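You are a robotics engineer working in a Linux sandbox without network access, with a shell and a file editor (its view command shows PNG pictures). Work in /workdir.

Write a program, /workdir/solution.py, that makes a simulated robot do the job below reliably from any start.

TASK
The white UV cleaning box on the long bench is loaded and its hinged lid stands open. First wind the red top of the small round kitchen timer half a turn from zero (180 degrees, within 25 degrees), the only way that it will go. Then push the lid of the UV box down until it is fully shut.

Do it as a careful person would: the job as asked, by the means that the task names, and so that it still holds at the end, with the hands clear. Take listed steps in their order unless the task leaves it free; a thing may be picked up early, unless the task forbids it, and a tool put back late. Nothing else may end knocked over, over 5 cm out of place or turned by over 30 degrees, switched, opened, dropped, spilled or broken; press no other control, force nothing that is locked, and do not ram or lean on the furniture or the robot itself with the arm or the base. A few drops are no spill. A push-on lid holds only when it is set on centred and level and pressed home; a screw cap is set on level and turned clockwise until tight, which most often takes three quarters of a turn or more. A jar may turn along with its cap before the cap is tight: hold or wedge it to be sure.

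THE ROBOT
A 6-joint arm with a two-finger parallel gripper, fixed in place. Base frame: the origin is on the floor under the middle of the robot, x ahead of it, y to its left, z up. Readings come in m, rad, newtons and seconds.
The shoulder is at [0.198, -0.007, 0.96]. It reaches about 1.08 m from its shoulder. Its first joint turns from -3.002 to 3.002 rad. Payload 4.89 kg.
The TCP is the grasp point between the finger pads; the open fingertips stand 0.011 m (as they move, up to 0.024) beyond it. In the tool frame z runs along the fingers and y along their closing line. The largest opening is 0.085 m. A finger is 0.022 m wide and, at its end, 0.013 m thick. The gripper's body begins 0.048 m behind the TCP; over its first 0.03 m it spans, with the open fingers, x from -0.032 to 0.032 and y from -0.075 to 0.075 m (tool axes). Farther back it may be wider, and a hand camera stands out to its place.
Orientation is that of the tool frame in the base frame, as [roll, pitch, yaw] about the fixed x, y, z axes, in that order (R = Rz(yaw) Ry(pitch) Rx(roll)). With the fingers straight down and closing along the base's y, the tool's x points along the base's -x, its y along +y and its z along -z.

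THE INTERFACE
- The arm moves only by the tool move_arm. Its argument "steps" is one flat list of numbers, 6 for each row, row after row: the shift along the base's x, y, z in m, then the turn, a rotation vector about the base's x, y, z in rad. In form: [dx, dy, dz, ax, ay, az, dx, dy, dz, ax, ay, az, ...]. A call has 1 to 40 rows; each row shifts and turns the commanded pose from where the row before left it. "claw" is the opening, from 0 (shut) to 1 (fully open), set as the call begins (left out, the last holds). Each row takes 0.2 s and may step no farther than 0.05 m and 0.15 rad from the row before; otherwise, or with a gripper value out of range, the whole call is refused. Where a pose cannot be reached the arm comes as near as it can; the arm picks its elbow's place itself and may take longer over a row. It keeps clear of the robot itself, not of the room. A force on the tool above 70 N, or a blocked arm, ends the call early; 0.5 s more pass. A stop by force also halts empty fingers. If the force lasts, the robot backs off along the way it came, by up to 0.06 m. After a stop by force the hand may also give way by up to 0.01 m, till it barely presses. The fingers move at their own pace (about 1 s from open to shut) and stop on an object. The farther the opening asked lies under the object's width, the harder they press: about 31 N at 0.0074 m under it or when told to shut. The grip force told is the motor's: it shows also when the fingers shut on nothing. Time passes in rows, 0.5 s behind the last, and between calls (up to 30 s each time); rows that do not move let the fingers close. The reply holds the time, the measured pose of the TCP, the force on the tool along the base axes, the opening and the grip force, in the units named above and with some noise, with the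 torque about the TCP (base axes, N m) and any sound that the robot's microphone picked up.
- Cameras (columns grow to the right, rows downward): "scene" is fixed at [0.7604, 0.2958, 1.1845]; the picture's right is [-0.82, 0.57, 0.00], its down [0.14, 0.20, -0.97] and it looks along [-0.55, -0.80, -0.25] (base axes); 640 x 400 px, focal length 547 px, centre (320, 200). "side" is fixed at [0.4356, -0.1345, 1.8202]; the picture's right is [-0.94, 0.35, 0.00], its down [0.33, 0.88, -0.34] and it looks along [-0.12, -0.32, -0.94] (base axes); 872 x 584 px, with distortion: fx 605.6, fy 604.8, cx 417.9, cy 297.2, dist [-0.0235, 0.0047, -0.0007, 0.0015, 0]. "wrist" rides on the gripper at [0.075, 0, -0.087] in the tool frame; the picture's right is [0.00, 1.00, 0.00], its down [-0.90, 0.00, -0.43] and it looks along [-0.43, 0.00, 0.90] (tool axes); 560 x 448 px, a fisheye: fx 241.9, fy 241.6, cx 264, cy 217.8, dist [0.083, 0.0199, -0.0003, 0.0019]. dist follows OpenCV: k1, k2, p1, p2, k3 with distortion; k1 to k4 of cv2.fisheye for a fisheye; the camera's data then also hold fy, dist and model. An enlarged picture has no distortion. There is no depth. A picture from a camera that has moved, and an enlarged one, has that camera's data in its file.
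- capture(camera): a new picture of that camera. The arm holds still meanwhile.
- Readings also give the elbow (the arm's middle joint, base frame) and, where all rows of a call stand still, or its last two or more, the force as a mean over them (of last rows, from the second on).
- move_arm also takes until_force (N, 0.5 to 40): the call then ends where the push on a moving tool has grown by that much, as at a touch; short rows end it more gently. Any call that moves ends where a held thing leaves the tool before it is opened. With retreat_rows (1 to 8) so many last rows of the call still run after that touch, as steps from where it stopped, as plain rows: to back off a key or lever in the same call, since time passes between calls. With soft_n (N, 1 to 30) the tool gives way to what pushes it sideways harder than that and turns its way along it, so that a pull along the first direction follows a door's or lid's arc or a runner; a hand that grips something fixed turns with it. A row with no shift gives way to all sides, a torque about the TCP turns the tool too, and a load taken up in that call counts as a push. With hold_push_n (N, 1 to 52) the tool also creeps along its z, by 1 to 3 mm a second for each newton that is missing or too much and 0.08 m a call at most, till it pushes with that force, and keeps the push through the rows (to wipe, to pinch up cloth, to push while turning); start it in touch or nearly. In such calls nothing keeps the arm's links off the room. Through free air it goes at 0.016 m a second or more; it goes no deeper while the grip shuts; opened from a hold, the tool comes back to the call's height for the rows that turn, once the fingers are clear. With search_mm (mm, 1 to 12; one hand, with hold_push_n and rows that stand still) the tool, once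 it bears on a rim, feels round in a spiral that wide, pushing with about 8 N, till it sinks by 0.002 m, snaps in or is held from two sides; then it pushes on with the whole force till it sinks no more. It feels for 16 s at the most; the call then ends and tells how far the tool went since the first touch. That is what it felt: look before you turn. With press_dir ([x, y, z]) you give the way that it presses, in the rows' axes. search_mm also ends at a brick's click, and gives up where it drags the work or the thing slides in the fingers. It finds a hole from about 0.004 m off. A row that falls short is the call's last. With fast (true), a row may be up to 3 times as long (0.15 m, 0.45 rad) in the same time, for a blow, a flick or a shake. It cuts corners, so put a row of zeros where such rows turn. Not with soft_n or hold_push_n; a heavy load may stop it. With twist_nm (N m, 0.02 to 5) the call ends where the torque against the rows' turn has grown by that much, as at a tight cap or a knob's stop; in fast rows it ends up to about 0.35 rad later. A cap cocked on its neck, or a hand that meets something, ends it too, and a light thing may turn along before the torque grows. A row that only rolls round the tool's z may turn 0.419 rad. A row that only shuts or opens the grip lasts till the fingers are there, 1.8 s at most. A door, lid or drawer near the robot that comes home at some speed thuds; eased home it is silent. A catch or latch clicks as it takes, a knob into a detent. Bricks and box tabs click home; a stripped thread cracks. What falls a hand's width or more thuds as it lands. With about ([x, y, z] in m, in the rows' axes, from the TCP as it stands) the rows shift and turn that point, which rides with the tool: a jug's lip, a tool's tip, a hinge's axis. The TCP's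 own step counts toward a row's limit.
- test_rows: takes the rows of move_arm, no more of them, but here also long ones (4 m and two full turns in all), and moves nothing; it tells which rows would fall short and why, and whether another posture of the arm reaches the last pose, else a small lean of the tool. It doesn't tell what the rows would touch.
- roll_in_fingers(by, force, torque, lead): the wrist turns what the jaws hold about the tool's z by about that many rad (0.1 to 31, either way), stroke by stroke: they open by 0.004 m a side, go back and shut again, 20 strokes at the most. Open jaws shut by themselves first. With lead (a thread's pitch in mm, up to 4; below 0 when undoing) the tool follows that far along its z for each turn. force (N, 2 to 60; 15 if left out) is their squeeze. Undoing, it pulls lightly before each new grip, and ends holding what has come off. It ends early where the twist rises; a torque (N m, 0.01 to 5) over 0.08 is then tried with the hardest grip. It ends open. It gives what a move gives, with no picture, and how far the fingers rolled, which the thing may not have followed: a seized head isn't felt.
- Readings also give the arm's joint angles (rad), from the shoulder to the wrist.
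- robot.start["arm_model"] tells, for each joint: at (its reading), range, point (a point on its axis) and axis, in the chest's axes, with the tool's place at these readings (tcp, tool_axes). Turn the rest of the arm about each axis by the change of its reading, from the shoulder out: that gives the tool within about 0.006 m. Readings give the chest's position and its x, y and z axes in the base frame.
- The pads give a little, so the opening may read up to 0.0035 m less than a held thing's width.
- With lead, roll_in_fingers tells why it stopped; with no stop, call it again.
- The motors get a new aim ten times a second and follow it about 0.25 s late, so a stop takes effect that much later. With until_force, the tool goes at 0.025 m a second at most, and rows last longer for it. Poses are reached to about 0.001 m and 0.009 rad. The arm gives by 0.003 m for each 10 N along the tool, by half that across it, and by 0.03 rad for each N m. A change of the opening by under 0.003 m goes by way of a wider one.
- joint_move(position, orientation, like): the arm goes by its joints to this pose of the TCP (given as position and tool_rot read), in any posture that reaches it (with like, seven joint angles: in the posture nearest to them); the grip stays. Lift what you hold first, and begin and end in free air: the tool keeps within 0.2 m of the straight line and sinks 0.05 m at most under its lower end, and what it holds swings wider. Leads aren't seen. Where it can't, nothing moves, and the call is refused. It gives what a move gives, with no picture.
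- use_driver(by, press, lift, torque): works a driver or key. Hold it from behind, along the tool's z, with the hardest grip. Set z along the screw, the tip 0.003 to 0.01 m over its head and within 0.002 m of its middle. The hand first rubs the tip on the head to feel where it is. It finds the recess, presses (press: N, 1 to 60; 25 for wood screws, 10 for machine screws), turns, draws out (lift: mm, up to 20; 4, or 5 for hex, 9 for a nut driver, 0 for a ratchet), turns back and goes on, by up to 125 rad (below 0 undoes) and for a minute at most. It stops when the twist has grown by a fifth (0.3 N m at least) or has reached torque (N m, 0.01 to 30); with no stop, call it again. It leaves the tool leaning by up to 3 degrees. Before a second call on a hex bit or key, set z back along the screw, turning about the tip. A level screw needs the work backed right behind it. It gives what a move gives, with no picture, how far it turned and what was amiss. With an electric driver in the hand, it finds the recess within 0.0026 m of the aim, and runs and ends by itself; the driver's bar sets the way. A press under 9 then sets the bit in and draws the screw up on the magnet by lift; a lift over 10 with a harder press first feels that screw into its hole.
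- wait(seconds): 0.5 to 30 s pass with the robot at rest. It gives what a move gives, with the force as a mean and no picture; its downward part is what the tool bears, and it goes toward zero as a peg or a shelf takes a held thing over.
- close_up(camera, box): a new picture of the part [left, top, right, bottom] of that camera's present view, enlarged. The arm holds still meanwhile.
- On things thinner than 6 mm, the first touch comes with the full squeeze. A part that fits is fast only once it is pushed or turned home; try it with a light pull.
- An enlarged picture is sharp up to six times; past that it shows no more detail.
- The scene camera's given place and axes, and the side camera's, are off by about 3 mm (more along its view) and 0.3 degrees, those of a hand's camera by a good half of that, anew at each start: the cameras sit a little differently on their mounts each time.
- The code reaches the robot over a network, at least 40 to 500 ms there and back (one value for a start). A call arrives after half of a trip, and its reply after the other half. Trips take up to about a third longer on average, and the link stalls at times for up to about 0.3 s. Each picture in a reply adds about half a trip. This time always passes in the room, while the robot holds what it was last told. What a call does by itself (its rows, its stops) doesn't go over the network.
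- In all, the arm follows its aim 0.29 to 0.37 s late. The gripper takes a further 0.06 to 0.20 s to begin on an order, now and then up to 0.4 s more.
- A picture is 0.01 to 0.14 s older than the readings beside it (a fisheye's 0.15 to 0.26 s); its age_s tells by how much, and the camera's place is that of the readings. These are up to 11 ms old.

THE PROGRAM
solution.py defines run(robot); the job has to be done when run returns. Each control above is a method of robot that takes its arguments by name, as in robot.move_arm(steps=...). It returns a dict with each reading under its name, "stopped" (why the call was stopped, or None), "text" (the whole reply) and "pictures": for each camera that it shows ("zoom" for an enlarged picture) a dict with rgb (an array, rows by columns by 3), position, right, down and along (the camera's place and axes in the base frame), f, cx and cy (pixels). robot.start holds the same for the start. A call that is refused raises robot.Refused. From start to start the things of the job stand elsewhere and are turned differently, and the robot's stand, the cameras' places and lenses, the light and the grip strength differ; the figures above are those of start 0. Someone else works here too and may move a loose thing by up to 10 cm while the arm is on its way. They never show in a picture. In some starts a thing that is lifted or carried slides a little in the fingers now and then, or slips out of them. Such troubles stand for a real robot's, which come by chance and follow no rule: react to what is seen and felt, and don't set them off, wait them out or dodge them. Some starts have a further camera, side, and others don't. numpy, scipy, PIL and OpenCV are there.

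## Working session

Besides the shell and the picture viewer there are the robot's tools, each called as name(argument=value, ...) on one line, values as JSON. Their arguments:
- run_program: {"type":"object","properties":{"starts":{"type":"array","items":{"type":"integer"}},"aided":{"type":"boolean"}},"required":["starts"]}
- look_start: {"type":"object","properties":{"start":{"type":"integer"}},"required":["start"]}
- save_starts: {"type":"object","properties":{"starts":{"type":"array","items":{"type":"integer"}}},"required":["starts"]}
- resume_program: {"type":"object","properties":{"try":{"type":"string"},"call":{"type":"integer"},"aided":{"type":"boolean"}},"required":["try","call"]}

Start 0 reads:
time: 0.0
position: [0.1672, -0.5142, 1.1669]
tool_rot: [-3.14, 0.0, -3.141]
force: [-0.8, 0.3, -0.2]
wrist_torque: [0.01, -0.01, 0.02]
opening: 0.085
grasp_force: 0.1
joint angles: [-1.623, 0.038, 0.0, 1.47, 1.511, 1.571, -1.623]
elbow: [0.065, -0.0159, 1.3893]
chest position: [-0.0, -0.0002, 0.9599]
chest axes: [[1.0, -0.0004, 0.0], [0.0004, 1.0, 0.0], [0.0, 0.0, 1.0]]
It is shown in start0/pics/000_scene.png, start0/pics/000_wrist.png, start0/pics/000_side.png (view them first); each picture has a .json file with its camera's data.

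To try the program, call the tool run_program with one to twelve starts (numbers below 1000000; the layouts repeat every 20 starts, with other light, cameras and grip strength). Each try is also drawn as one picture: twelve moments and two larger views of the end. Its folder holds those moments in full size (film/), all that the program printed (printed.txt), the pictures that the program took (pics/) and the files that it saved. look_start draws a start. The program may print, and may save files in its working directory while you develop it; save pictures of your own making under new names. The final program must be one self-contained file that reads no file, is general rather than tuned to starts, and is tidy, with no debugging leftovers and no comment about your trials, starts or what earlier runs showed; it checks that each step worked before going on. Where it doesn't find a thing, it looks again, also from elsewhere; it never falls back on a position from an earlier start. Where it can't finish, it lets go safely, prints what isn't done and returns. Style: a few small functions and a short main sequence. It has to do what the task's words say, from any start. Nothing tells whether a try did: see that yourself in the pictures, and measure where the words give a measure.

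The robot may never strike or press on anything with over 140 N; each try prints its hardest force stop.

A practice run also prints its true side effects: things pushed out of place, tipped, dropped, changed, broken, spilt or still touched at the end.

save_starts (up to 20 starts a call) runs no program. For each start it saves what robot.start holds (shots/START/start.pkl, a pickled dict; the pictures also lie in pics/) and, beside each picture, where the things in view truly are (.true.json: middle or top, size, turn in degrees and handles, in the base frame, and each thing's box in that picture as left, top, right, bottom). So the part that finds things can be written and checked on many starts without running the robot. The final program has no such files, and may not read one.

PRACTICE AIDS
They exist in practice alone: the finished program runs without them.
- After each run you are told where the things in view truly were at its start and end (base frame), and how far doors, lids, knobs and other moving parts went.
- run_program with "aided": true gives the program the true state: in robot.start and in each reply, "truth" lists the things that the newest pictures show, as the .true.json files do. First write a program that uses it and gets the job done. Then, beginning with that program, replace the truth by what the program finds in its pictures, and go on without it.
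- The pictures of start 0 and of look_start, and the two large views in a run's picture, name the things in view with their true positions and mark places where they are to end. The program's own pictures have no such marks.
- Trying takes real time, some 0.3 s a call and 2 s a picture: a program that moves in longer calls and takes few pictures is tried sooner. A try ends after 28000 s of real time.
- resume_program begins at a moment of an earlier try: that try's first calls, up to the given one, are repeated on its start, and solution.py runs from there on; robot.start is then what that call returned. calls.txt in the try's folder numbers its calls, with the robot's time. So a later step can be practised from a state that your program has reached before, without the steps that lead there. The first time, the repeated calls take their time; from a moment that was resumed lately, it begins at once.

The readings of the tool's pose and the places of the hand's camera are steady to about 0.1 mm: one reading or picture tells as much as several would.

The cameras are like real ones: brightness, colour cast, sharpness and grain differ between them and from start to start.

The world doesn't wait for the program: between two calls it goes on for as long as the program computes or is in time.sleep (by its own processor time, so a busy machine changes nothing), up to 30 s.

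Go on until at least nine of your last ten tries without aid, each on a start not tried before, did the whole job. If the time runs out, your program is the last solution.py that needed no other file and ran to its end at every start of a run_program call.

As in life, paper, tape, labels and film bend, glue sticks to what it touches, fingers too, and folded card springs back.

```bash
cd /workdir && ls -laR . | head -50 && cat start0/pics/*.json && nproc && python3 -c "import cv2, scipy, numpy; print(cv2.__version__, scipy.__version__, numpy.__version__)"
```

```text
.:
total 16
drwxr-xr-x  4 agent agent 4096 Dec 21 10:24 .
drwxr-xr-x 22 root  root  4096 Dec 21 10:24 ..
drwxr-xr-x  2 agent agent 4096 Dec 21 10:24 pics
drwxr-xr-x  3 agent agent 4096 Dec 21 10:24 start0

./pics:
total 8
drwxr-xr-x 2 agent agent 4096 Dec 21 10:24 .
drwxr-xr-x 4 agent agent 4096 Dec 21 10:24 ..

./start0:
total 12
drwxr-xr-x 3 agent agent 4096 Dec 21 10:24 .
drwxr-xr-x 4 agent agent 4096 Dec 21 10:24 ..
drwxr-xr-x 2 agent agent 4096 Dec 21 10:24 pics

./start0/pics:
total 1208
drwxr-xr-x 2 agent agent   4096 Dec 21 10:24 .
drwxr-xr-x 3 agent agent   4096 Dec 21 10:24 ..
-rw-r--r-- 1 agent agent    195 Jan  1  1970 000_scene.json
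-rw-r--r-- 1 agent agent 329500 Jan  1  1970 000_scene.png
-rw-r--r-- 1 agent agent    277 Jan  1  1970 000_side.json
-rw-r--r-- 1 agent agent 577306 Jan  1  1970 000_side.png
-rw-r--r-- 1 agent agent    269 Jan  1  1970 000_wrist.json
-rw-r--r-- 1 agent agent 303873 Jan  1  1970 000_wrist.png
{"position": [0.7604, 0.2958, 1.1845], "right": [-0.8231, 0.5678, 0.0], "down": [0.1414, 0.2049, -0.9685], "along": [-0.55, -0.7972, -0.249], "f": 546.7, "cx": 320.0, "cy": 200.0, "age_s": 0.041}{"position": [0.4356, -0.1345, 1.8202], "right": [-0.9378, 0.3473, 0.0], "down": [0.326, 0.8803, -0.3446], "along": [-0.1197, -0.3232, -0.9387], "f": 605.6, "cx": 417.9, "cy": 297.2, "fy": 604.8, "dist": [-0.0235, 0.0047, -0.0007, 0.0015, 0], "model": "radial", "age_s": 0.039}{"position": [0.092, -0.5133, 1.2548], "right": [0.0013, 1.0, 0.0004], "down": [0.903, -0.0013, 0.4297], "along": [0.4297, -0.0003, -0.903], "f": 241.9, "cx": 264.0, "cy": 217.8, "fy": 241.6, "dist": [0.083, 0.0199, -0.0003, 0.0019], "model": "fisheye", "age_s": 0.199}2
4.12.0 1.16.1 2.3.5
```

View /workdir/start0/pics/000_scene.png

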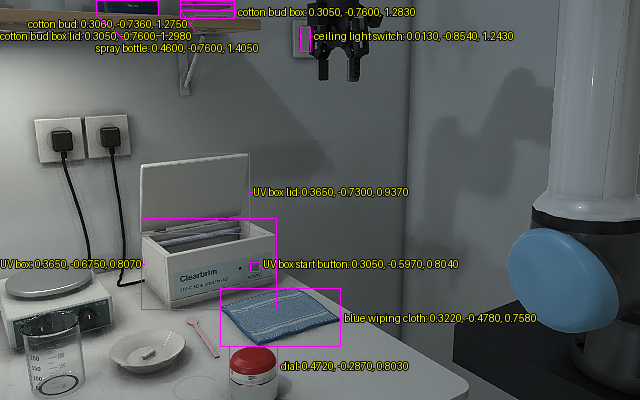

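View /workdir/start0/pics/000_wrist.png

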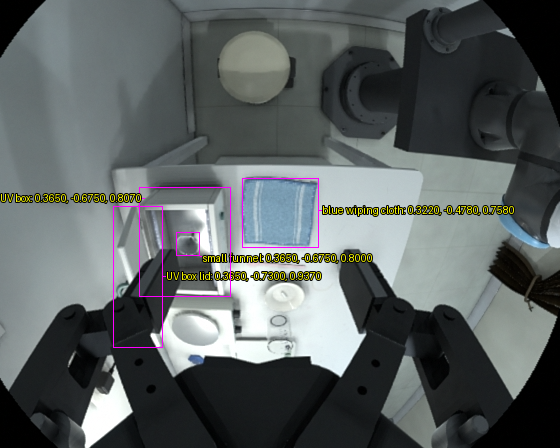

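View /workdir/start0/pics/000_side.png

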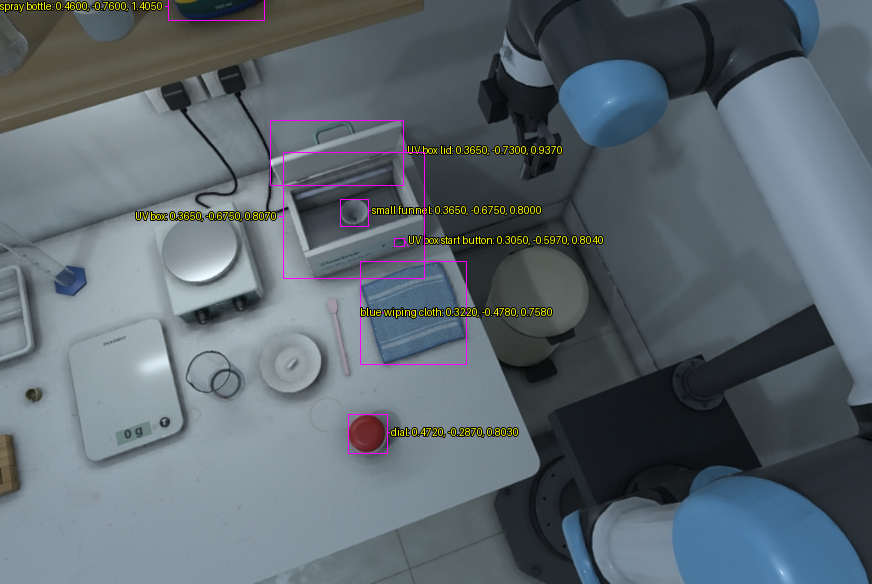

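save_starts(starts=[0,1,2,3,4,5,6,7,8,9,10,11,12,13,14,15,16,17,18,19])

```text
shots/0: start.pkl, pics/000_scene.true.json, pics/000_wrist.true.json, pics/000_side.true.json
shots/1: start.pkl, pics/000_scene.true.json, pics/000_wrist.true.json, pics/000_side.true.json
shots/2: start.pkl, pics/000_scene.true.json, pics/000_wrist.true.json, pics/000_side.true.json
shots/3: start.pkl, pics/000_scene.true.json, pics/000_wrist.true.json, pics/000_side.true.json
shots/4: start.pkl, pics/000_scene.true.json, pics/000_wrist.true.json, pics/000_side.true.json
shots/5: start.pkl, pics/000_scene.true.json, pics/000_wrist.true.json, pics/000_side.true.json
shots/6: start.pkl, pics/000_scene.true.json, pics/000_wrist.true.json, pics/000_side.true.json
shots/7: start.pkl, pics/000_scene.true.json, pics/000_wrist.true.json, pics/000_side.true.json
shots/8: start.pkl, pics/000_scene.true.json, pics/000_wrist.true.json, pics/000_side.true.json
shots/9: start.pkl, pics/000_scene.true.json, pics/000_wrist.true.json, pics/000_side.true.json
shots/10: start.pkl, pics/000_scene.true.json, pics/000_wrist.true.json, pics/000_side.true.json
shots/11: start.pkl, pics/000_scene.true.json, pics/000_wrist.true.json, pics/000_side.true.json
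shots/12: start.pkl, pics/000_scene.true.json, pics/000_wrist.true.json, pics/000_side.true.json
shots/13: start.pkl, pics/000_scene.true.json, pics/000_wrist.true.json, pics/000_side.true.json
shots/14: start.pkl, pics/000_scene.true.json, pics/000_wrist.true.json, pics/000_side.true.json
shots/15: start.pkl, pics/000_scene.true.json, pics/000_wrist.true.json, pics/000_side.true.json
shots/16: start.pkl, pics/000_scene.true.json, pics/000_wrist.true.json, pics/000_side.true.json
shots/17: start.pkl, pics/000_scene.true.json, pics/000_wrist.true.json, pics/000_side.true.json
shots/18: start.pkl, pics/000_scene.true.json, pics/000_wrist.true.json, pics/000_side.true.json
shots/19: start.pkl, pics/000_scene.true.json, pics/000_wrist.true.json, pics/000_side.true.json
```

```bash
cd /workdir && ls shots/0 shots/0/pics && cat shots/0/pics/000_side.true.json && echo && cat shots/0/pics/000_scene.true.json && python3 -c "
import pickle
s=pickle.load(open('shots/0/start.pkl','rb'))
for k,v in s.items():
    if k=='pictures':
        for c,p in v.items(): print(c,{a:(b if a!='rgb' else b.shape) for a,b in p.items()})
    else: print(k,':',v)
"
```

```text
shots/0:
pics
start.pkl

shots/0/pics:
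000_scene.json
000_scene.png
000_scene.true.json
000_side.json
000_side.png
000_side.true.json
000_wrist.json
000_wrist.png
000_wrist.true.json
{"time_s": 0.0, "things": [{"name": "dial", "centre": [0.472, -0.287, 0.803], "moves": "turns", "axis": [0.0, 0.0, -1.0], "pivot": [0.472, -0.287, 0.794], "now": 0.0, "shut_open": [0.0, 355.0], "box": [348, 414, 387, 453]}, {"name": "UV box lid", "centre": [0.365, -0.73, 0.937], "handles": [[0.365, -0.741, 0.999]], "moves": "turns", "axis": [1.0, 0.0, 0.0], "pivot": [0.365, -0.752, 0.862], "now": 70.0, "shut_open": [0.0, 100.0], "box": [270, 120, 403, 185]}, {"name": "cotton bud", "centre": [0.306, -0.736, 1.275], "size": [0.072, 0.005, 0.005], "yaw": 179.0, "tilt": 0, "foot_top_z": [1.273, 1.278]}, {"name": "cotton bud box", "centre": [0.305, -0.76, 1.283], "size": [0.084, 0.064, 0.026], "yaw": 180.0, "tilt": 0, "foot_top_z": [1.27, 1.296]}, {"name": "cotton bud box lid", "centre": [0.305, -0.76, 1.298], "size": [0.086, 0.066, 0.009], "yaw": 180.0, "tilt": 0, "foot_top_z": [1.293, 1.302]}, {"name": "ceiling light switch", "centre": [0.013, -0.854, 1.243], "handles": [[0.013, -0.854, 1.223]], "moves": "turns", "axis": [-1.0, 0.0, 0.0], "pivot": [0.013, -0.855, 1.243], "now": 7.0, "shut_open": [-7.0, 7.0]}, {"name": "UV box start button", "centre": [0.305, -0.597, 0.804], "handles": [[0.305, -0.594, 0.804]], "moves": "slides", "axis": [0.0, -1.0, 0.0], "now": -0.0, "shut_open": [0.0, 0.003], "box": [394, 238, 404, 246]}, {"name": "spray bottle", "centre": [0.46, -0.76, 1.405], "size": [0.111, 0.058, 0.27], "yaw": 180.0, "tilt": 0, "foot_top_z": [1.27, 1.54], "box": [168, -10, 264, 20]}, {"name": "small funnel", "centre": [0.365, -0.675, 0.8], "size": [0.05, 0.048, 0.051], "yaw": 180.0, "tilt": 0, "foot_top_z": [0.775, 0.826], "box":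 [340, 199, 368, 226]}, {"name": "blue wiping cloth", "centre": [0.322, -0.478, 0.758], "corners": [[0.398, -0.557, 0.758], [0.406, -0.4, 0.759], [0.249, -0.395, 0.759], [0.241, -0.552, 0.758]], "top_z": 0.761, "box": [360, 261, 466, 364]}, {"name": "UV box", "centre": [0.365, -0.675, 0.807], "size": [0.22, 0.15, 0.105], "yaw": 180.0, "tilt": 0, "foot_top_z": [0.755, 0.86], "box": [283, 152, 424, 278]}]}
{"time_s": 0.0, "things": [{"name": "dial", "centre": [0.472, -0.287, 0.803], "moves": "turns", "axis": [0.0, 0.0, -1.0], "pivot": [0.472, -0.287, 0.794], "now": 0.0, "shut_open": [0.0, 355.0], "box": [229, 346, 277, 385]}, {"name": "UV box lid", "centre": [0.365, -0.73, 0.937], "handles": [[0.365, -0.741, 0.999]], "moves": "turns", "axis": [1.0, 0.0, 0.0], "pivot": [0.365, -0.752, 0.862], "now": 70.0, "shut_open": [0.0, 100.0], "box": [139, 153, 249, 233]}, {"name": "cotton bud", "centre": [0.306, -0.736, 1.275], "size": [0.072, 0.005, 0.005], "yaw": 179.0, "tilt": 0, "foot_top_z": [1.273, 1.278], "box": [194, 15, 227, 18]}, {"name": "cotton bud box", "centre": [0.305, -0.76, 1.283], "size": [0.084, 0.064, 0.026], "yaw": 180.0, "tilt": 0, "foot_top_z": [1.27, 1.296], "box": [180, 4, 234, 18]}, {"name": "cotton bud box lid", "centre": [0.305, -0.76, 1.298], "size": [0.086, 0.066, 0.009], "yaw": 180.0, "tilt": 0, "foot_top_z": [1.293, 1.302], "box": [180, 0, 234, 10]}, {"name": "ceiling light switch", "centre": [0.013, -0.854, 1.243], "handles": [[0.013, -0.854, 1.223]], "moves": "turns", "axis": [-1.0, 0.0, 0.0], "pivot": [0.013, -0.855, 1.243], "now": 7.0, "shut_open": [-7.0, 7.0], "box": [300, 27, 310, 51]}, {"name": "UV box start button", "centre": [0.305, -0.597, 0.804], "handles": [[0.305, -0.594, 0.804]], "moves": "slides", "axis": [0.0, -1.0, 0.0], "now": -0.0, "shut_open":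 [0.0, 0.003], "box": [250, 262, 259, 271]}, {"name": "spray bottle", "centre": [0.46, -0.76, 1.405], "size": [0.111, 0.058, 0.27], "yaw": 180.0, "tilt": 0, "foot_top_z": [1.27, 1.54], "box": [96, 0, 158, 15]}, {"name": "small funnel", "centre": [0.365, -0.675, 0.8], "size": [0.05, 0.048, 0.051], "yaw": 180.0, "tilt": 0, "foot_top_z": [0.775, 0.826]}, {"name": "blue wiping cloth", "centre": [0.322, -0.478, 0.758], "corners": [[0.398, -0.557, 0.758], [0.406, -0.4, 0.759], [0.249, -0.395, 0.759], [0.241, -0.552, 0.758]], "top_z": 0.761, "box": [220, 288, 340, 346]}, {"name": "UV box", "centre": [0.365, -0.675, 0.807], "size": [0.22, 0.15, 0.105], "yaw": 180.0, "tilt": 0, "foot_top_z": [0.755, 0.86], "box": [141, 218, 276, 309]}]}stopped : None
text : time: 0.0
position: [0.1672, -0.5142, 1.1669]
tool_rot: [-3.14, 0.0, -3.141]
force: [-0.8, 0.3, -0.2]
wrist_torque: [0.01, -0.01, 0.02]
opening: 0.085
grasp_force: 0.1
joint angles: [-1.623, 0.038, 0.0, 1.47, 1.511, 1.571, -1.623]
elbow: [0.065, -0.0159, 1.3893]
chest position: [-0.0, -0.0002, 0.9599]
chest axes: [[1.0, -0.0004, 0.0], [0.0004, 1.0, 0.0], [0.0, 0.0, 1.0]]
time : 0.0
position : [0.1672, -0.5142, 1.1669]
tool_rot : [-3.14, 0.0, -3.141]
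force : [-0.8, 0.3, -0.2]
wrist_torque : [0.01, -0.01, 0.02]
opening : 0.085
grasp_force : 0.1
joint angles : [-1.623, 0.038, 0.0, 1.47, 1.511, 1.571, -1.623]
elbow : [0.065, -0.0159, 1.3893]
chest position : [-0.0, -0.0002, 0.9599]
chest axes : [[1.0, -0.0004, 0.0], [0.0004, 1.0, 0.0], [0.0, 0.0, 1.0]]
scene {'position': array([0.7604, 0.2958, 1.1845]), 'right': array([-0.8231,  0.5678,  0.    ]), 'down': array([ 0.1414,  0.2049, -0.9685]), 'along': array([-0.55  , -0.7972, -0.249 ]), 'f': 546.7, 'cx': 320.0, 'cy': 200.0, 'age_s': 0.041, 'rgb': (400, 640, 3)}
wrist {'position': array([ 0.092 , -0.5133,  1.2548]), 'right': array([1.3e-03, 1.0e+00, 4.0e-04]), 'down': array([ 0.903 , -0.0013,  0.4297]), 'along': array([ 4.297e-01, -3.000e-04, -9.030e-01]), 'f': 241.9, 'cx': 264.0, 'cy': 217.8, 'fy': 241.6, 'dist': array([ 0.083 ,  0.0199, -0.0003,  0.0019]), 'model': 'fisheye', 'age_s': 0.199, 'rgb': (448, 560, 3)}
side {'position': array([ 0.4356, -0.1345,  1.8202]), 'right': array([-0.9378,  0.3473,  0.    ]), 'down': array([ 0.326 ,  0.8803, -0.3446]), 'along': array([-0.1197, -0.3232, -0.9387]), 'f': 605.6, 'cx': 417.9, 'cy': 297.2, 'fy': 604.8, 'dist': array([-0.0235,  0.0047, -0.0007,  0.0015,  0.    ]), 'model': 'radial', 'age_s': 0.039, 'rgb': (584, 872, 3)}
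arm_model : {'at': [-1.62263, 0.03875, 0.0, 1.47027, 1.51076, 1.57115, -1.62246], 'range': [[-2.96706, 2.96706], [-1.65806, 1.95477], [0.0, 0.0], [0.03491, 2.86234], [-1.15192, 4.76475], [-2.96706, 2.96706], [-3.05433, 3.05433]], 'point': [[0.06, 0.0, 0.0], [0.1978, -0.0072, 0.0], [0.1978, -0.0072, 0.0], [0.0661, -0.0168, 0.4247], [0.0459, -0.4075, 0.4489], [0.1727, -0.4141, 0.4489], [0.1675, -0.5141, 0.3491]], 'axis': [[0.0, 0.0, 1.0], [0.9987, -0.0518, 0.0], [0.0, 0.0, 0.0], [0.9987, -0.0518, 0.0], [-0.9987, 0.0518, 0.0], [0.0518, 0.9987, -0.0017], [-0.0005, -0.0017, -1.0]], 'slides': [False, False, False, False, False, False, False], 'tcp': [0.1674, -0.5144, 0.207], 'tool_axes': [[-1.0, 0.0001, 0.0005], [0.0001, 1.0, -0.0017], [-0.0005, -0.0017, -1.0]]}
```

```bash
cd /workdir && cat > summ.py <<'E'
import pickle, json, glob, sys, numpy as np
np.set_printoptions(precision=3,suppress=True,linewidth=200)
for i in sorted(int(d.split('/')[-1]) for d in glob.glob('shots/*')):
    s=pickle.load(open(f'shots/{i}/start.pkl','rb'))
    T={}
    for f in glob.glob(f'shots/{i}/pics/*.true.json'):
        for t in json.load(open(f))['things']: T[t['name']]=t
    d=T.get('dial');l=T.get('UV box lid');b=T.get('UV box')
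    print(i,list(s['pictures']),'tcp',s['position'],s['tool_rot'],'sh',s['arm_model']['point'][1],s['chest position'])
    print('   dial',d and (d['centre'],d['pivot'],d['now'],d['shut_open'],d['axis']))
    print('   lid',l and (l['centre'],l['handles'],l['pivot'],l['axis'],l['now'],l['shut_open']))
    print('   box',b and (b['centre'],b['size'],b['yaw'],b['foot_top_z']))
    print('   scene',s['pictures']['scene']['position'],s['pictures']['scene']['along'],s['pictures']['scene']['f'],s['pictures']['scene']['rgb'].shape, s['pictures']['wrist']['rgb'].shape,s['pictures']['wrist'].get('model'))
    print('   ',[k for k in T])
E
python3 summ.py
python3 - <<'E'
from PIL import Image
import os
for cam in ['scene','side','wrist']:
  for part in range(2):
    W,H=(500,340) 
    im=Image.new('RGB',(W*4,H*3))
    for k in range(10):
        i=part*10+k
        p=f'/workdir/shots/{i}/pics/000_{cam}.png'
        if os.path.exists(p):
            a=Image.open(p); a.thumbnail((W,H)); im.paste(a,((k%4)*W,(k//4)*H))
    im.save(f'/workdir/m_{cam}{part}.png')
E
```

```text
0 ['scene', 'wrist', 'side'] tcp [0.1672, -0.5142, 1.1669] [-3.14, 0.0, -3.141] sh [0.1978, -0.0072, 0.0] [-0.0, -0.0002, 0.9599]
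   dial ([0.472, -0.287, 0.803], [0.472, -0.287, 0.794], 0.0, [0.0, 355.0], [0.0, 0.0, -1.0])
   lid ([0.365, -0.73, 0.937], [[0.365, -0.741, 0.999]], [0.365, -0.752, 0.862], [1.0, 0.0, 0.0], 70.0, [0.0, 100.0])
   box ([0.365, -0.675, 0.807], [0.22, 0.15, 0.105], 180.0, [0.755, 0.86])
   scene [0.76  0.296 1.185] [-0.55  -0.797 -0.249] 546.7 (400, 640, 3) (448, 560, 3) fisheye
    ['dial', 'UV box lid', 'cotton bud', 'cotton bud box', 'cotton bud box lid', 'ceiling light switch', 'UV box start button', 'spray bottle', 'small funnel', 'blue wiping cloth', 'UV box']
1 ['scene', 'wrist', 'side'] tcp [0.2664, -0.378, 1.1572] [3.142, 0.0, 3.141] sh [0.1957, 0.0251, 0.0] [0.0, -0.0001, 0.9601]
   dial ([0.592, -0.275, 0.803], [0.592, -0.275, 0.794], 0.0, [0.0, 355.0], [0.0, 0.0, -1.0])
   lid ([0.365, -0.73, 0.937], [[0.365, -0.741, 0.999]], [0.365, -0.752, 0.862], [1.0, 0.0, 0.0], 70.0, [0.0, 100.0])
   box None
   scene [ 1.205 -0.318  1.285] [-0.927 -0.081 -0.366] 522.4 (400, 640, 3) (448, 560, 3) fisheye
    ['dial', 'UV box lid', 'cotton bud', 'cotton bud box', 'cotton bud box lid', 'blue wiping cloth', 'UV box start button']
2 ['scene', 'wrist', 'side'] tcp [0.49, -0.3042, 1.1753] [-3.141, 0.0, 3.141] sh [0.1658, 0.0886, 0.0] [-0.0001, -0.0001, 0.9601]
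   dial ([0.47, -0.205, 0.803], [0.47, -0.205, 0.794], 0.0, [0.0, 355.0], [0.0, 0.0, -1.0])
   lid ([0.365, -0.73, 0.937], [[0.365, -0.741, 0.999]], [0.365, -0.752, 0.862], [1.0, 0.0, 0.0], 70.0, [0.0, 100.0])
   box None
   scene [0.995 0.208 1.18 ] [-0.774 -0.587 -0.236] 549.5 (400, 640, 3) (448, 560, 3) fisheye
    ['dial', 'UV box lid', 'kitchen timer', 'white stir bar', 'trinket dish']
3 ['scene', 'wrist', 'side'] tcp [0.3763, -0.4503, 1.1515] [-3.141, 0.0, 3.141] sh [0.1888, 0.0495, 0.0] [-0.0001, -0.0, 0.96]
   dial ([0.74, -0.29, 0.803], [0.74, -0.29, 0.794], 0.0, [0.0, 355.0], [0.0, 0.0, -1.0])
   lid ([0.415, -0.68, 0.937], [[0.415, -0.691, 0.999]], [0.415, -0.702, 0.862], [1.0, 0.0, 0.0], 70.0, [0.0, 100.0])
   box ([0.415, -0.625, 0.807], [0.22, 0.15, 0.105], 180.0, [0.755, 0.86])
   scene [0.752 0.36  1.187] [-0.297 -0.919 -0.259] 531.3 (400, 640, 3) (448, 560, 3) fisheye
    ['dial', 'UV box lid', 'cotton bud box', 'cotton bud box lid', 'spray bottle', 'UV box start button', 'small funnel', 'blue wiping cloth', 'UV box', 'UV box plug', 'wash bottle', 'pink mixing spatula', 'warming stirrer plug']
4 ['scene', 'wrist', 'side'] tcp [0.5556, 0.1035, 1.2047] [-3.142, 0.0, -3.141] sh [0.0686, 0.1377, 0.0] [-0.0001, 0.0001, 0.96]
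   dial ([0.333, -0.321, 0.803], [0.333, -0.321, 0.794], 0.0, [0.0, 355.0], [0.0, 0.0, -1.0])
   lid ([0.83, -0.335, 0.937], [[0.841, -0.335, 0.999]], [0.852, -0.335, 0.862], [0.0, 1.0, 0.0], 70.0, [0.0, 100.0])
   box None
   scene [0.258 0.767 1.222] [ 0.166 -0.969 -0.185] 549.5 (400, 640, 3) (448, 560, 3) fisheye
    ['dial', 'UV box lid', 'water bottle', 'wash bottle', 'lab beaker', 'kitchen scale tare button', "wash bottle's jet cap", 'kitchen scale']
5 ['scene', 'wrist', 'side'] tcp [0.5262, -0.1933, 1.1521] [3.142, 0.0, 3.141] sh [0.1448, 0.1089, 0.0] [0.0, -0.0, 0.96]
   dial ([0.816, -0.34, 0.803], [0.816, -0.34, 0.794], 0.0, [0.0, 355.0], [0.0, 0.0, -1.0])
   lid ([0.365, -0.73, 0.937], [[0.365, -0.741, 0.999]], [0.365, -0.752, 0.862], [1.0, 0.0, 0.0], 70.0, [0.0, 100.0])
   box None
   scene [ 1.205 -0.009  1.218] [-0.831 -0.44  -0.341] 441.7 (400, 640, 3) (448, 560, 3) fisheye
    ['dial', 'UV box lid']
6 ['scene', 'wrist', 'side'] tcp [0.4554, -0.3509, 1.1679] [3.141, 0.0, 3.142] sh [0.1748, 0.0767, 0.0] [-0.0002, -0.0001, 0.9599]
   dial ([0.81, -0.374, 0.803], [0.81, -0.374, 0.794], 0.0, [0.0, 355.0], [0.0, 0.0, -1.0])
   lid ([0.365, -0.78, 0.937], [[0.365, -0.791, 0.999]], [0.365, -0.802, 0.862], [1.0, 0.0, 0.0], 70.0, [0.0, 100.0])
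   box None
   scene [ 1.267 -0.143  1.21 ] [-0.887 -0.324 -0.328] 450.0 (400, 640, 3) (448, 560, 3) fisheye
    ['dial', 'UV box lid', 'white stir bar', 'trinket dish']
7 ['scene', 'wrist', 'side'] tcp [0.1283, -0.5458, 1.1372] [-3.14, 0.0, -3.142] sh [0.197, -0.0167, 0.0] [0.0001, 0.0, 0.9599]
   dial ([0.351, -0.321, 0.803], [0.351, -0.321, 0.794], 0.0, [0.0, 355.0], [0.0, 0.0, -1.0])
   lid ([0.365, -0.73, 0.937], [[0.365, -0.741, 0.999]], [0.365, -0.752, 0.862], [1.0, 0.0, 0.0], 70.0, [0.0, 100.0])
   box ([0.365, -0.675, 0.807], [0.22, 0.15, 0.105], -180.0, [0.755, 0.86])
   scene [0.632 0.271 1.335] [-0.465 -0.793 -0.393] 549.5 (400, 640, 3) (448, 560, 3) fisheye
    ['dial', 'UV box lid', 'cotton bud', 'cotton bud box', 'cotton bud box lid', 'ceiling light switch', 'shelf lamp switch', 'UV box start button', 'small funnel', 'blue wiping cloth', 'UV box']
8 ['scene', 'wrist', 'side'] tcp [0.5011, -0.2518, 1.1984] [-3.141, 0.0, 3.141] sh [0.1576, 0.0976, 0.0] [-0.0, 0.0, 0.96]
   dial ([0.489, -0.338, 0.803], [0.489, -0.338, 0.794], 0.0, [0.0, 355.0], [0.0, 0.0, -1.0])
   lid ([0.365, -0.73, 0.937], [[0.365, -0.741, 0.999]], [0.365, -0.752, 0.862], [1.0, 0.0, 0.0], 70.0, [0.0, 100.0])
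   box None
   scene [0.788 0.22  1.287] [-0.562 -0.745 -0.358] 528.0 (400, 640, 3) (448, 560, 3) fisheye
    ['dial', 'UV box lid', 'kitchen timer']
9 ['scene', 'wrist', 'side'] tcp [0.4937, 0.0561, 1.185] [-3.141, 0.0, -3.142] sh [0.0851, 0.1357, 0.0] [0.0001, -0.0, 0.96]
   dial ([0.367, 0.033, 0.803], [0.367, 0.033, 0.794], 0.0, [0.0, 355.0], [0.0, 0.0, -1.0])
   lid ([0.774, -0.329, 0.937], [[0.782, -0.337, 0.999]], [0.79, -0.344, 0.862], [0.71, 0.71, 0.0], 70.0, [0.0, 100.0])
   box None
   scene [1.241 0.864 1.299] [-0.604 -0.763 -0.228] 549.5 (400, 640, 3) (448, 560, 3) fisheye
    ['dial', 'UV box lid', 'kitchen timer']
10 ['scene', 'wrist', 'side'] tcp [0.3744, -0.3485, 1.1699] [-3.141, 0.0, -3.141] sh [0.1846, 0.0594, 0.0] [0.0001, -0.0001, 0.9601]
   dial ([0.388, -0.202, 0.803], [0.388, -0.202, 0.794], 0.0, [0.0, 355.0], [0.0, 0.0, -1.0])
   lid ([0.415, -0.68, 0.937], [[0.415, -0.691, 0.999]], [0.415, -0.702, 0.862], [1.0, 0.0, 0.0], 70.0, [0.0, 100.0])
   box None
   scene [1.072 0.035 1.231] [-0.868 -0.415 -0.272] 549.5 (400, 640, 3) (448, 560, 3) fisheye
    ['dial', 'UV box lid', 'cotton bud', 'cotton bud box', 'cotton bud box lid', 'UV box start button', 'blue wiping cloth', 'kitchen timer', 'spray bottle', 'pink mixing spatula']
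11 ['scene', 'wrist', 'side'] tcp [0.5573, 0.0615, 1.1558] [-3.142, 0.002, 3.142] sh [0.0803, 0.1365, 0.0] [0.0, 0.0001, 0.96]
   dial ([0.616, 0.162, 0.803], [0.616, 0.162, 0.794], 0.0, [0.0, 355.0], [0.0, 0.0, -1.0])
   lid ([0.774, -0.329, 0.937], [[0.782, -0.337, 0.999]], [0.79, -0.344, 0.862], [0.71, 0.71, 0.0], 70.0, [0.0, 100.0])
   box None
   scene [0.372 0.75  1.221] [ 0.189 -0.937 -0.293] 527.2 (400, 640, 3) (448, 560, 3) fisheye
    ['dial', 'UV box lid', 'kitchen timer', 'white stir bar', 'trinket dish', 'pink mixing spatula', 'lab beaker']
12 ['scene', 'wrist', 'side'] tcp [0.4369, -0.3508, 1.1701] [3.141, 0.0, -3.141] sh [0.177, 0.0731, 0.0] [-0.0, 0.0001, 0.96]
   dial ([0.423, -0.347, 0.803], [0.423, -0.347, 0.794], 0.0, [0.0, 355.0], [0.0, 0.0, -1.0])
   lid ([0.365, -0.78, 0.937], [[0.365, -0.791, 0.999]], [0.365, -0.802, 0.862], [1.0, 0.0, 0.0], 70.0, [0.0, 100.0])
   box None
   scene [ 1.099 -0.167  1.24 ] [-0.904 -0.316 -0.289] 549.5 (400, 640, 3) (448, 560, 3) fisheye
    ['dial', 'UV box lid', 'kitchen timer', 'white stir bar']
13 ['scene', 'wrist', 'side'] tcp [0.167, -0.5352, 1.1664] [-3.141, 0.0, -3.141] sh [0.1978, -0.007, 0.0] [-0.0002, -0.0, 0.96]
   dial ([0.376, -0.349, 0.803], [0.376, -0.349, 0.794], 0.0, [0.0, 355.0], [0.0, 0.0, -1.0])
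   lid ([0.415, -0.73, 0.937], [[0.415, -0.741, 0.999]], [0.415, -0.752, 0.862], [1.0, 0.0, 0.0], 70.0, [0.0, 100.0])
   box None
   scene [0.85  0.158 1.219] [-0.677 -0.686 -0.268] 549.5 (400, 640, 3) (448, 560, 3) fisheye
    ['dial', 'UV box lid', 'cotton bud', 'cotton bud box', 'cotton bud box lid', 'ceiling light switch', 'shelf lamp switch', 'UV box start button']
14 ['scene', 'wrist', 'side'] tcp [0.0466, -0.5336, 1.1521] [3.142, 0.0, -3.142] sh [0.1927, -0.038, 0.0] [0.0001, 0.0, 0.96]
   dial ([0.677, -0.277, 0.803], [0.677, -0.277, 0.794], 0.0, [0.0, 355.0], [0.0, 0.0, -1.0])
   lid ([0.365, -0.73, 0.937], [[0.365, -0.741, 0.999]], [0.365, -0.752, 0.862], [1.0, 0.0, 0.0], 70.0, [0.0, 100.0])
   box None
   scene [ 1.129 -0.053  1.17 ] [-0.883 -0.372 -0.286] 451.0 (400, 640, 3) (448, 560, 3) fisheye
    ['dial', 'UV box lid', 'ceiling light switch', 'shelf lamp switch', 'cotton bud', 'cotton bud box', 'cotton bud box lid', 'UV box start button']
15 ['scene', 'wrist', 'side'] tcp [0.3798, -0.3777, 1.1919] [3.141, 0.0, -3.141] sh [0.1855, 0.0574, 0.0] [0.0, -0.0, 0.9602]
   dial ([0.403, -0.29, 0.803], [0.403, -0.29, 0.794], 0.0, [0.0, 355.0], [0.0, 0.0, -1.0])
   lid ([0.365, -0.78, 0.937], [[0.365, -0.791, 0.999]], [0.365, -0.802, 0.862], [1.0, 0.0, 0.0], 70.0, [0.0, 100.0])
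   box None
   scene [ 1.056 -0.107  1.352] [-0.849 -0.338 -0.406] 549.5 (400, 640, 3) (448, 560, 3) fisheye
    ['dial', 'UV box lid', 'cotton bud', 'kitchen timer', 'cotton bud box']
16 ['scene', 'wrist', 'side'] tcp [0.359, -0.3707, 1.2125] [-3.141, 0.0, -3.142] sh [0.1874, 0.053, 0.0] [0.0001, 0.0001, 0.9601]
   dial ([0.548, -0.172, 0.803], [0.548, -0.172, 0.794], 0.0, [0.0, 355.0], [0.0, 0.0, -1.0])
   lid ([0.415, -0.68, 0.937], [[0.415, -0.691, 0.999]], [0.415, -0.702, 0.862], [1.0, 0.0, 0.0], 70.0, [0.0, 100.0])
   box None
   scene [0.865 0.346 1.266] [-0.59  -0.731 -0.344] 508.1 (400, 640, 3) (448, 560, 3) fisheye
    ['dial', 'UV box lid', 'cotton bud', 'cotton bud box', 'cotton bud box lid', 'spray bottle', 'UV box start button']
17 ['scene', 'wrist', 'side'] tcp [0.3647, -0.4253, 1.1611] [3.142, 0.0, -3.141] sh [0.189, 0.049, 0.0] [-0.0, 0.0001, 0.96]
   dial ([0.392, -0.167, 0.803], [0.392, -0.167, 0.794], 0.0, [0.0, 355.0], [0.0, 0.0, -1.0])
   lid ([0.365, -0.73, 0.937], [[0.365, -0.741, 0.999]], [0.365, -0.752, 0.862], [1.0, 0.0, 0.0], 70.0, [0.0, 100.0])
   box ([0.365, -0.675, 0.807], [0.22, 0.15, 0.105], -180.0, [0.755, 0.86])
   scene [ 1.146 -0.172  1.297] [-0.923 -0.19  -0.335] 549.5 (400, 640, 3) (448, 560, 3) fisheye
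    ['dial', 'UV box lid', 'cotton bud', 'cotton bud box', 'cotton bud box lid', 'UV box start button', 'spray bottle', 'blue wiping cloth', 'pink mixing spatula', 'small funnel', 'UV box', 'white stir bar', 'trinket dish', 'wash bottle']
18 ['scene', 'wrist', 'side'] tcp [-0.1105, -0.7681, 1.1089] [3.141, 0.0, 3.14] sh [0.1877, -0.0524, 0.0] [-0.0, -0.0, 0.96]
   dial ([0.361, -0.353, 0.803], [0.361, -0.353, 0.794], 0.0, [0.0, 355.0], [0.0, 0.0, -1.0])
   lid ([0.365, -0.78, 0.937], [[0.365, -0.791, 0.999]], [0.365, -0.802, 0.862], [1.0, 0.0, 0.0], 70.0, [0.0, 100.0])
   box None
   scene [0.528 0.335 1.199] [-0.32  -0.915 -0.246] 549.5 (400, 640, 3) (448, 560, 3) fisheye
    ['dial', 'UV box lid', 'shelf lamp switch', 'ceiling light switch', 'cotton bud']
19 ['scene', 'wrist', 'side'] tcp [0.3111, -0.4567, 1.1778] [-3.142, 0.0, 3.141] sh [0.194, 0.0332, 0.0] [0.0, 0.0001, 0.9599]
   dial ([0.571, -0.195, 0.803], [0.571, -0.195, 0.794], 0.0, [0.0, 355.0], [0.0, 0.0, -1.0])
   lid ([0.365, -0.73, 0.937], [[0.365, -0.741, 0.999]], [0.365, -0.752, 0.862], [1.0, 0.0, 0.0], 70.0, [0.0, 100.0])
   box ([0.365, -0.675, 0.807], [0.22, 0.15, 0.105], -180.0, [0.755, 0.86])
   scene [0.532 0.426 1.373] [-0.143 -0.89  -0.433] 501.7 (400, 640, 3) (448, 560, 3) fisheye
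    ['dial', 'UV box lid', 'cotton bud', 'cotton bud box', 'cotton bud box lid', 'spray bottle', 'UV box start button', 'blue wiping cloth', 'small funnel', 'UV box', 'wash bottle', 'pink mixing spatula', 'UV box plug']
```

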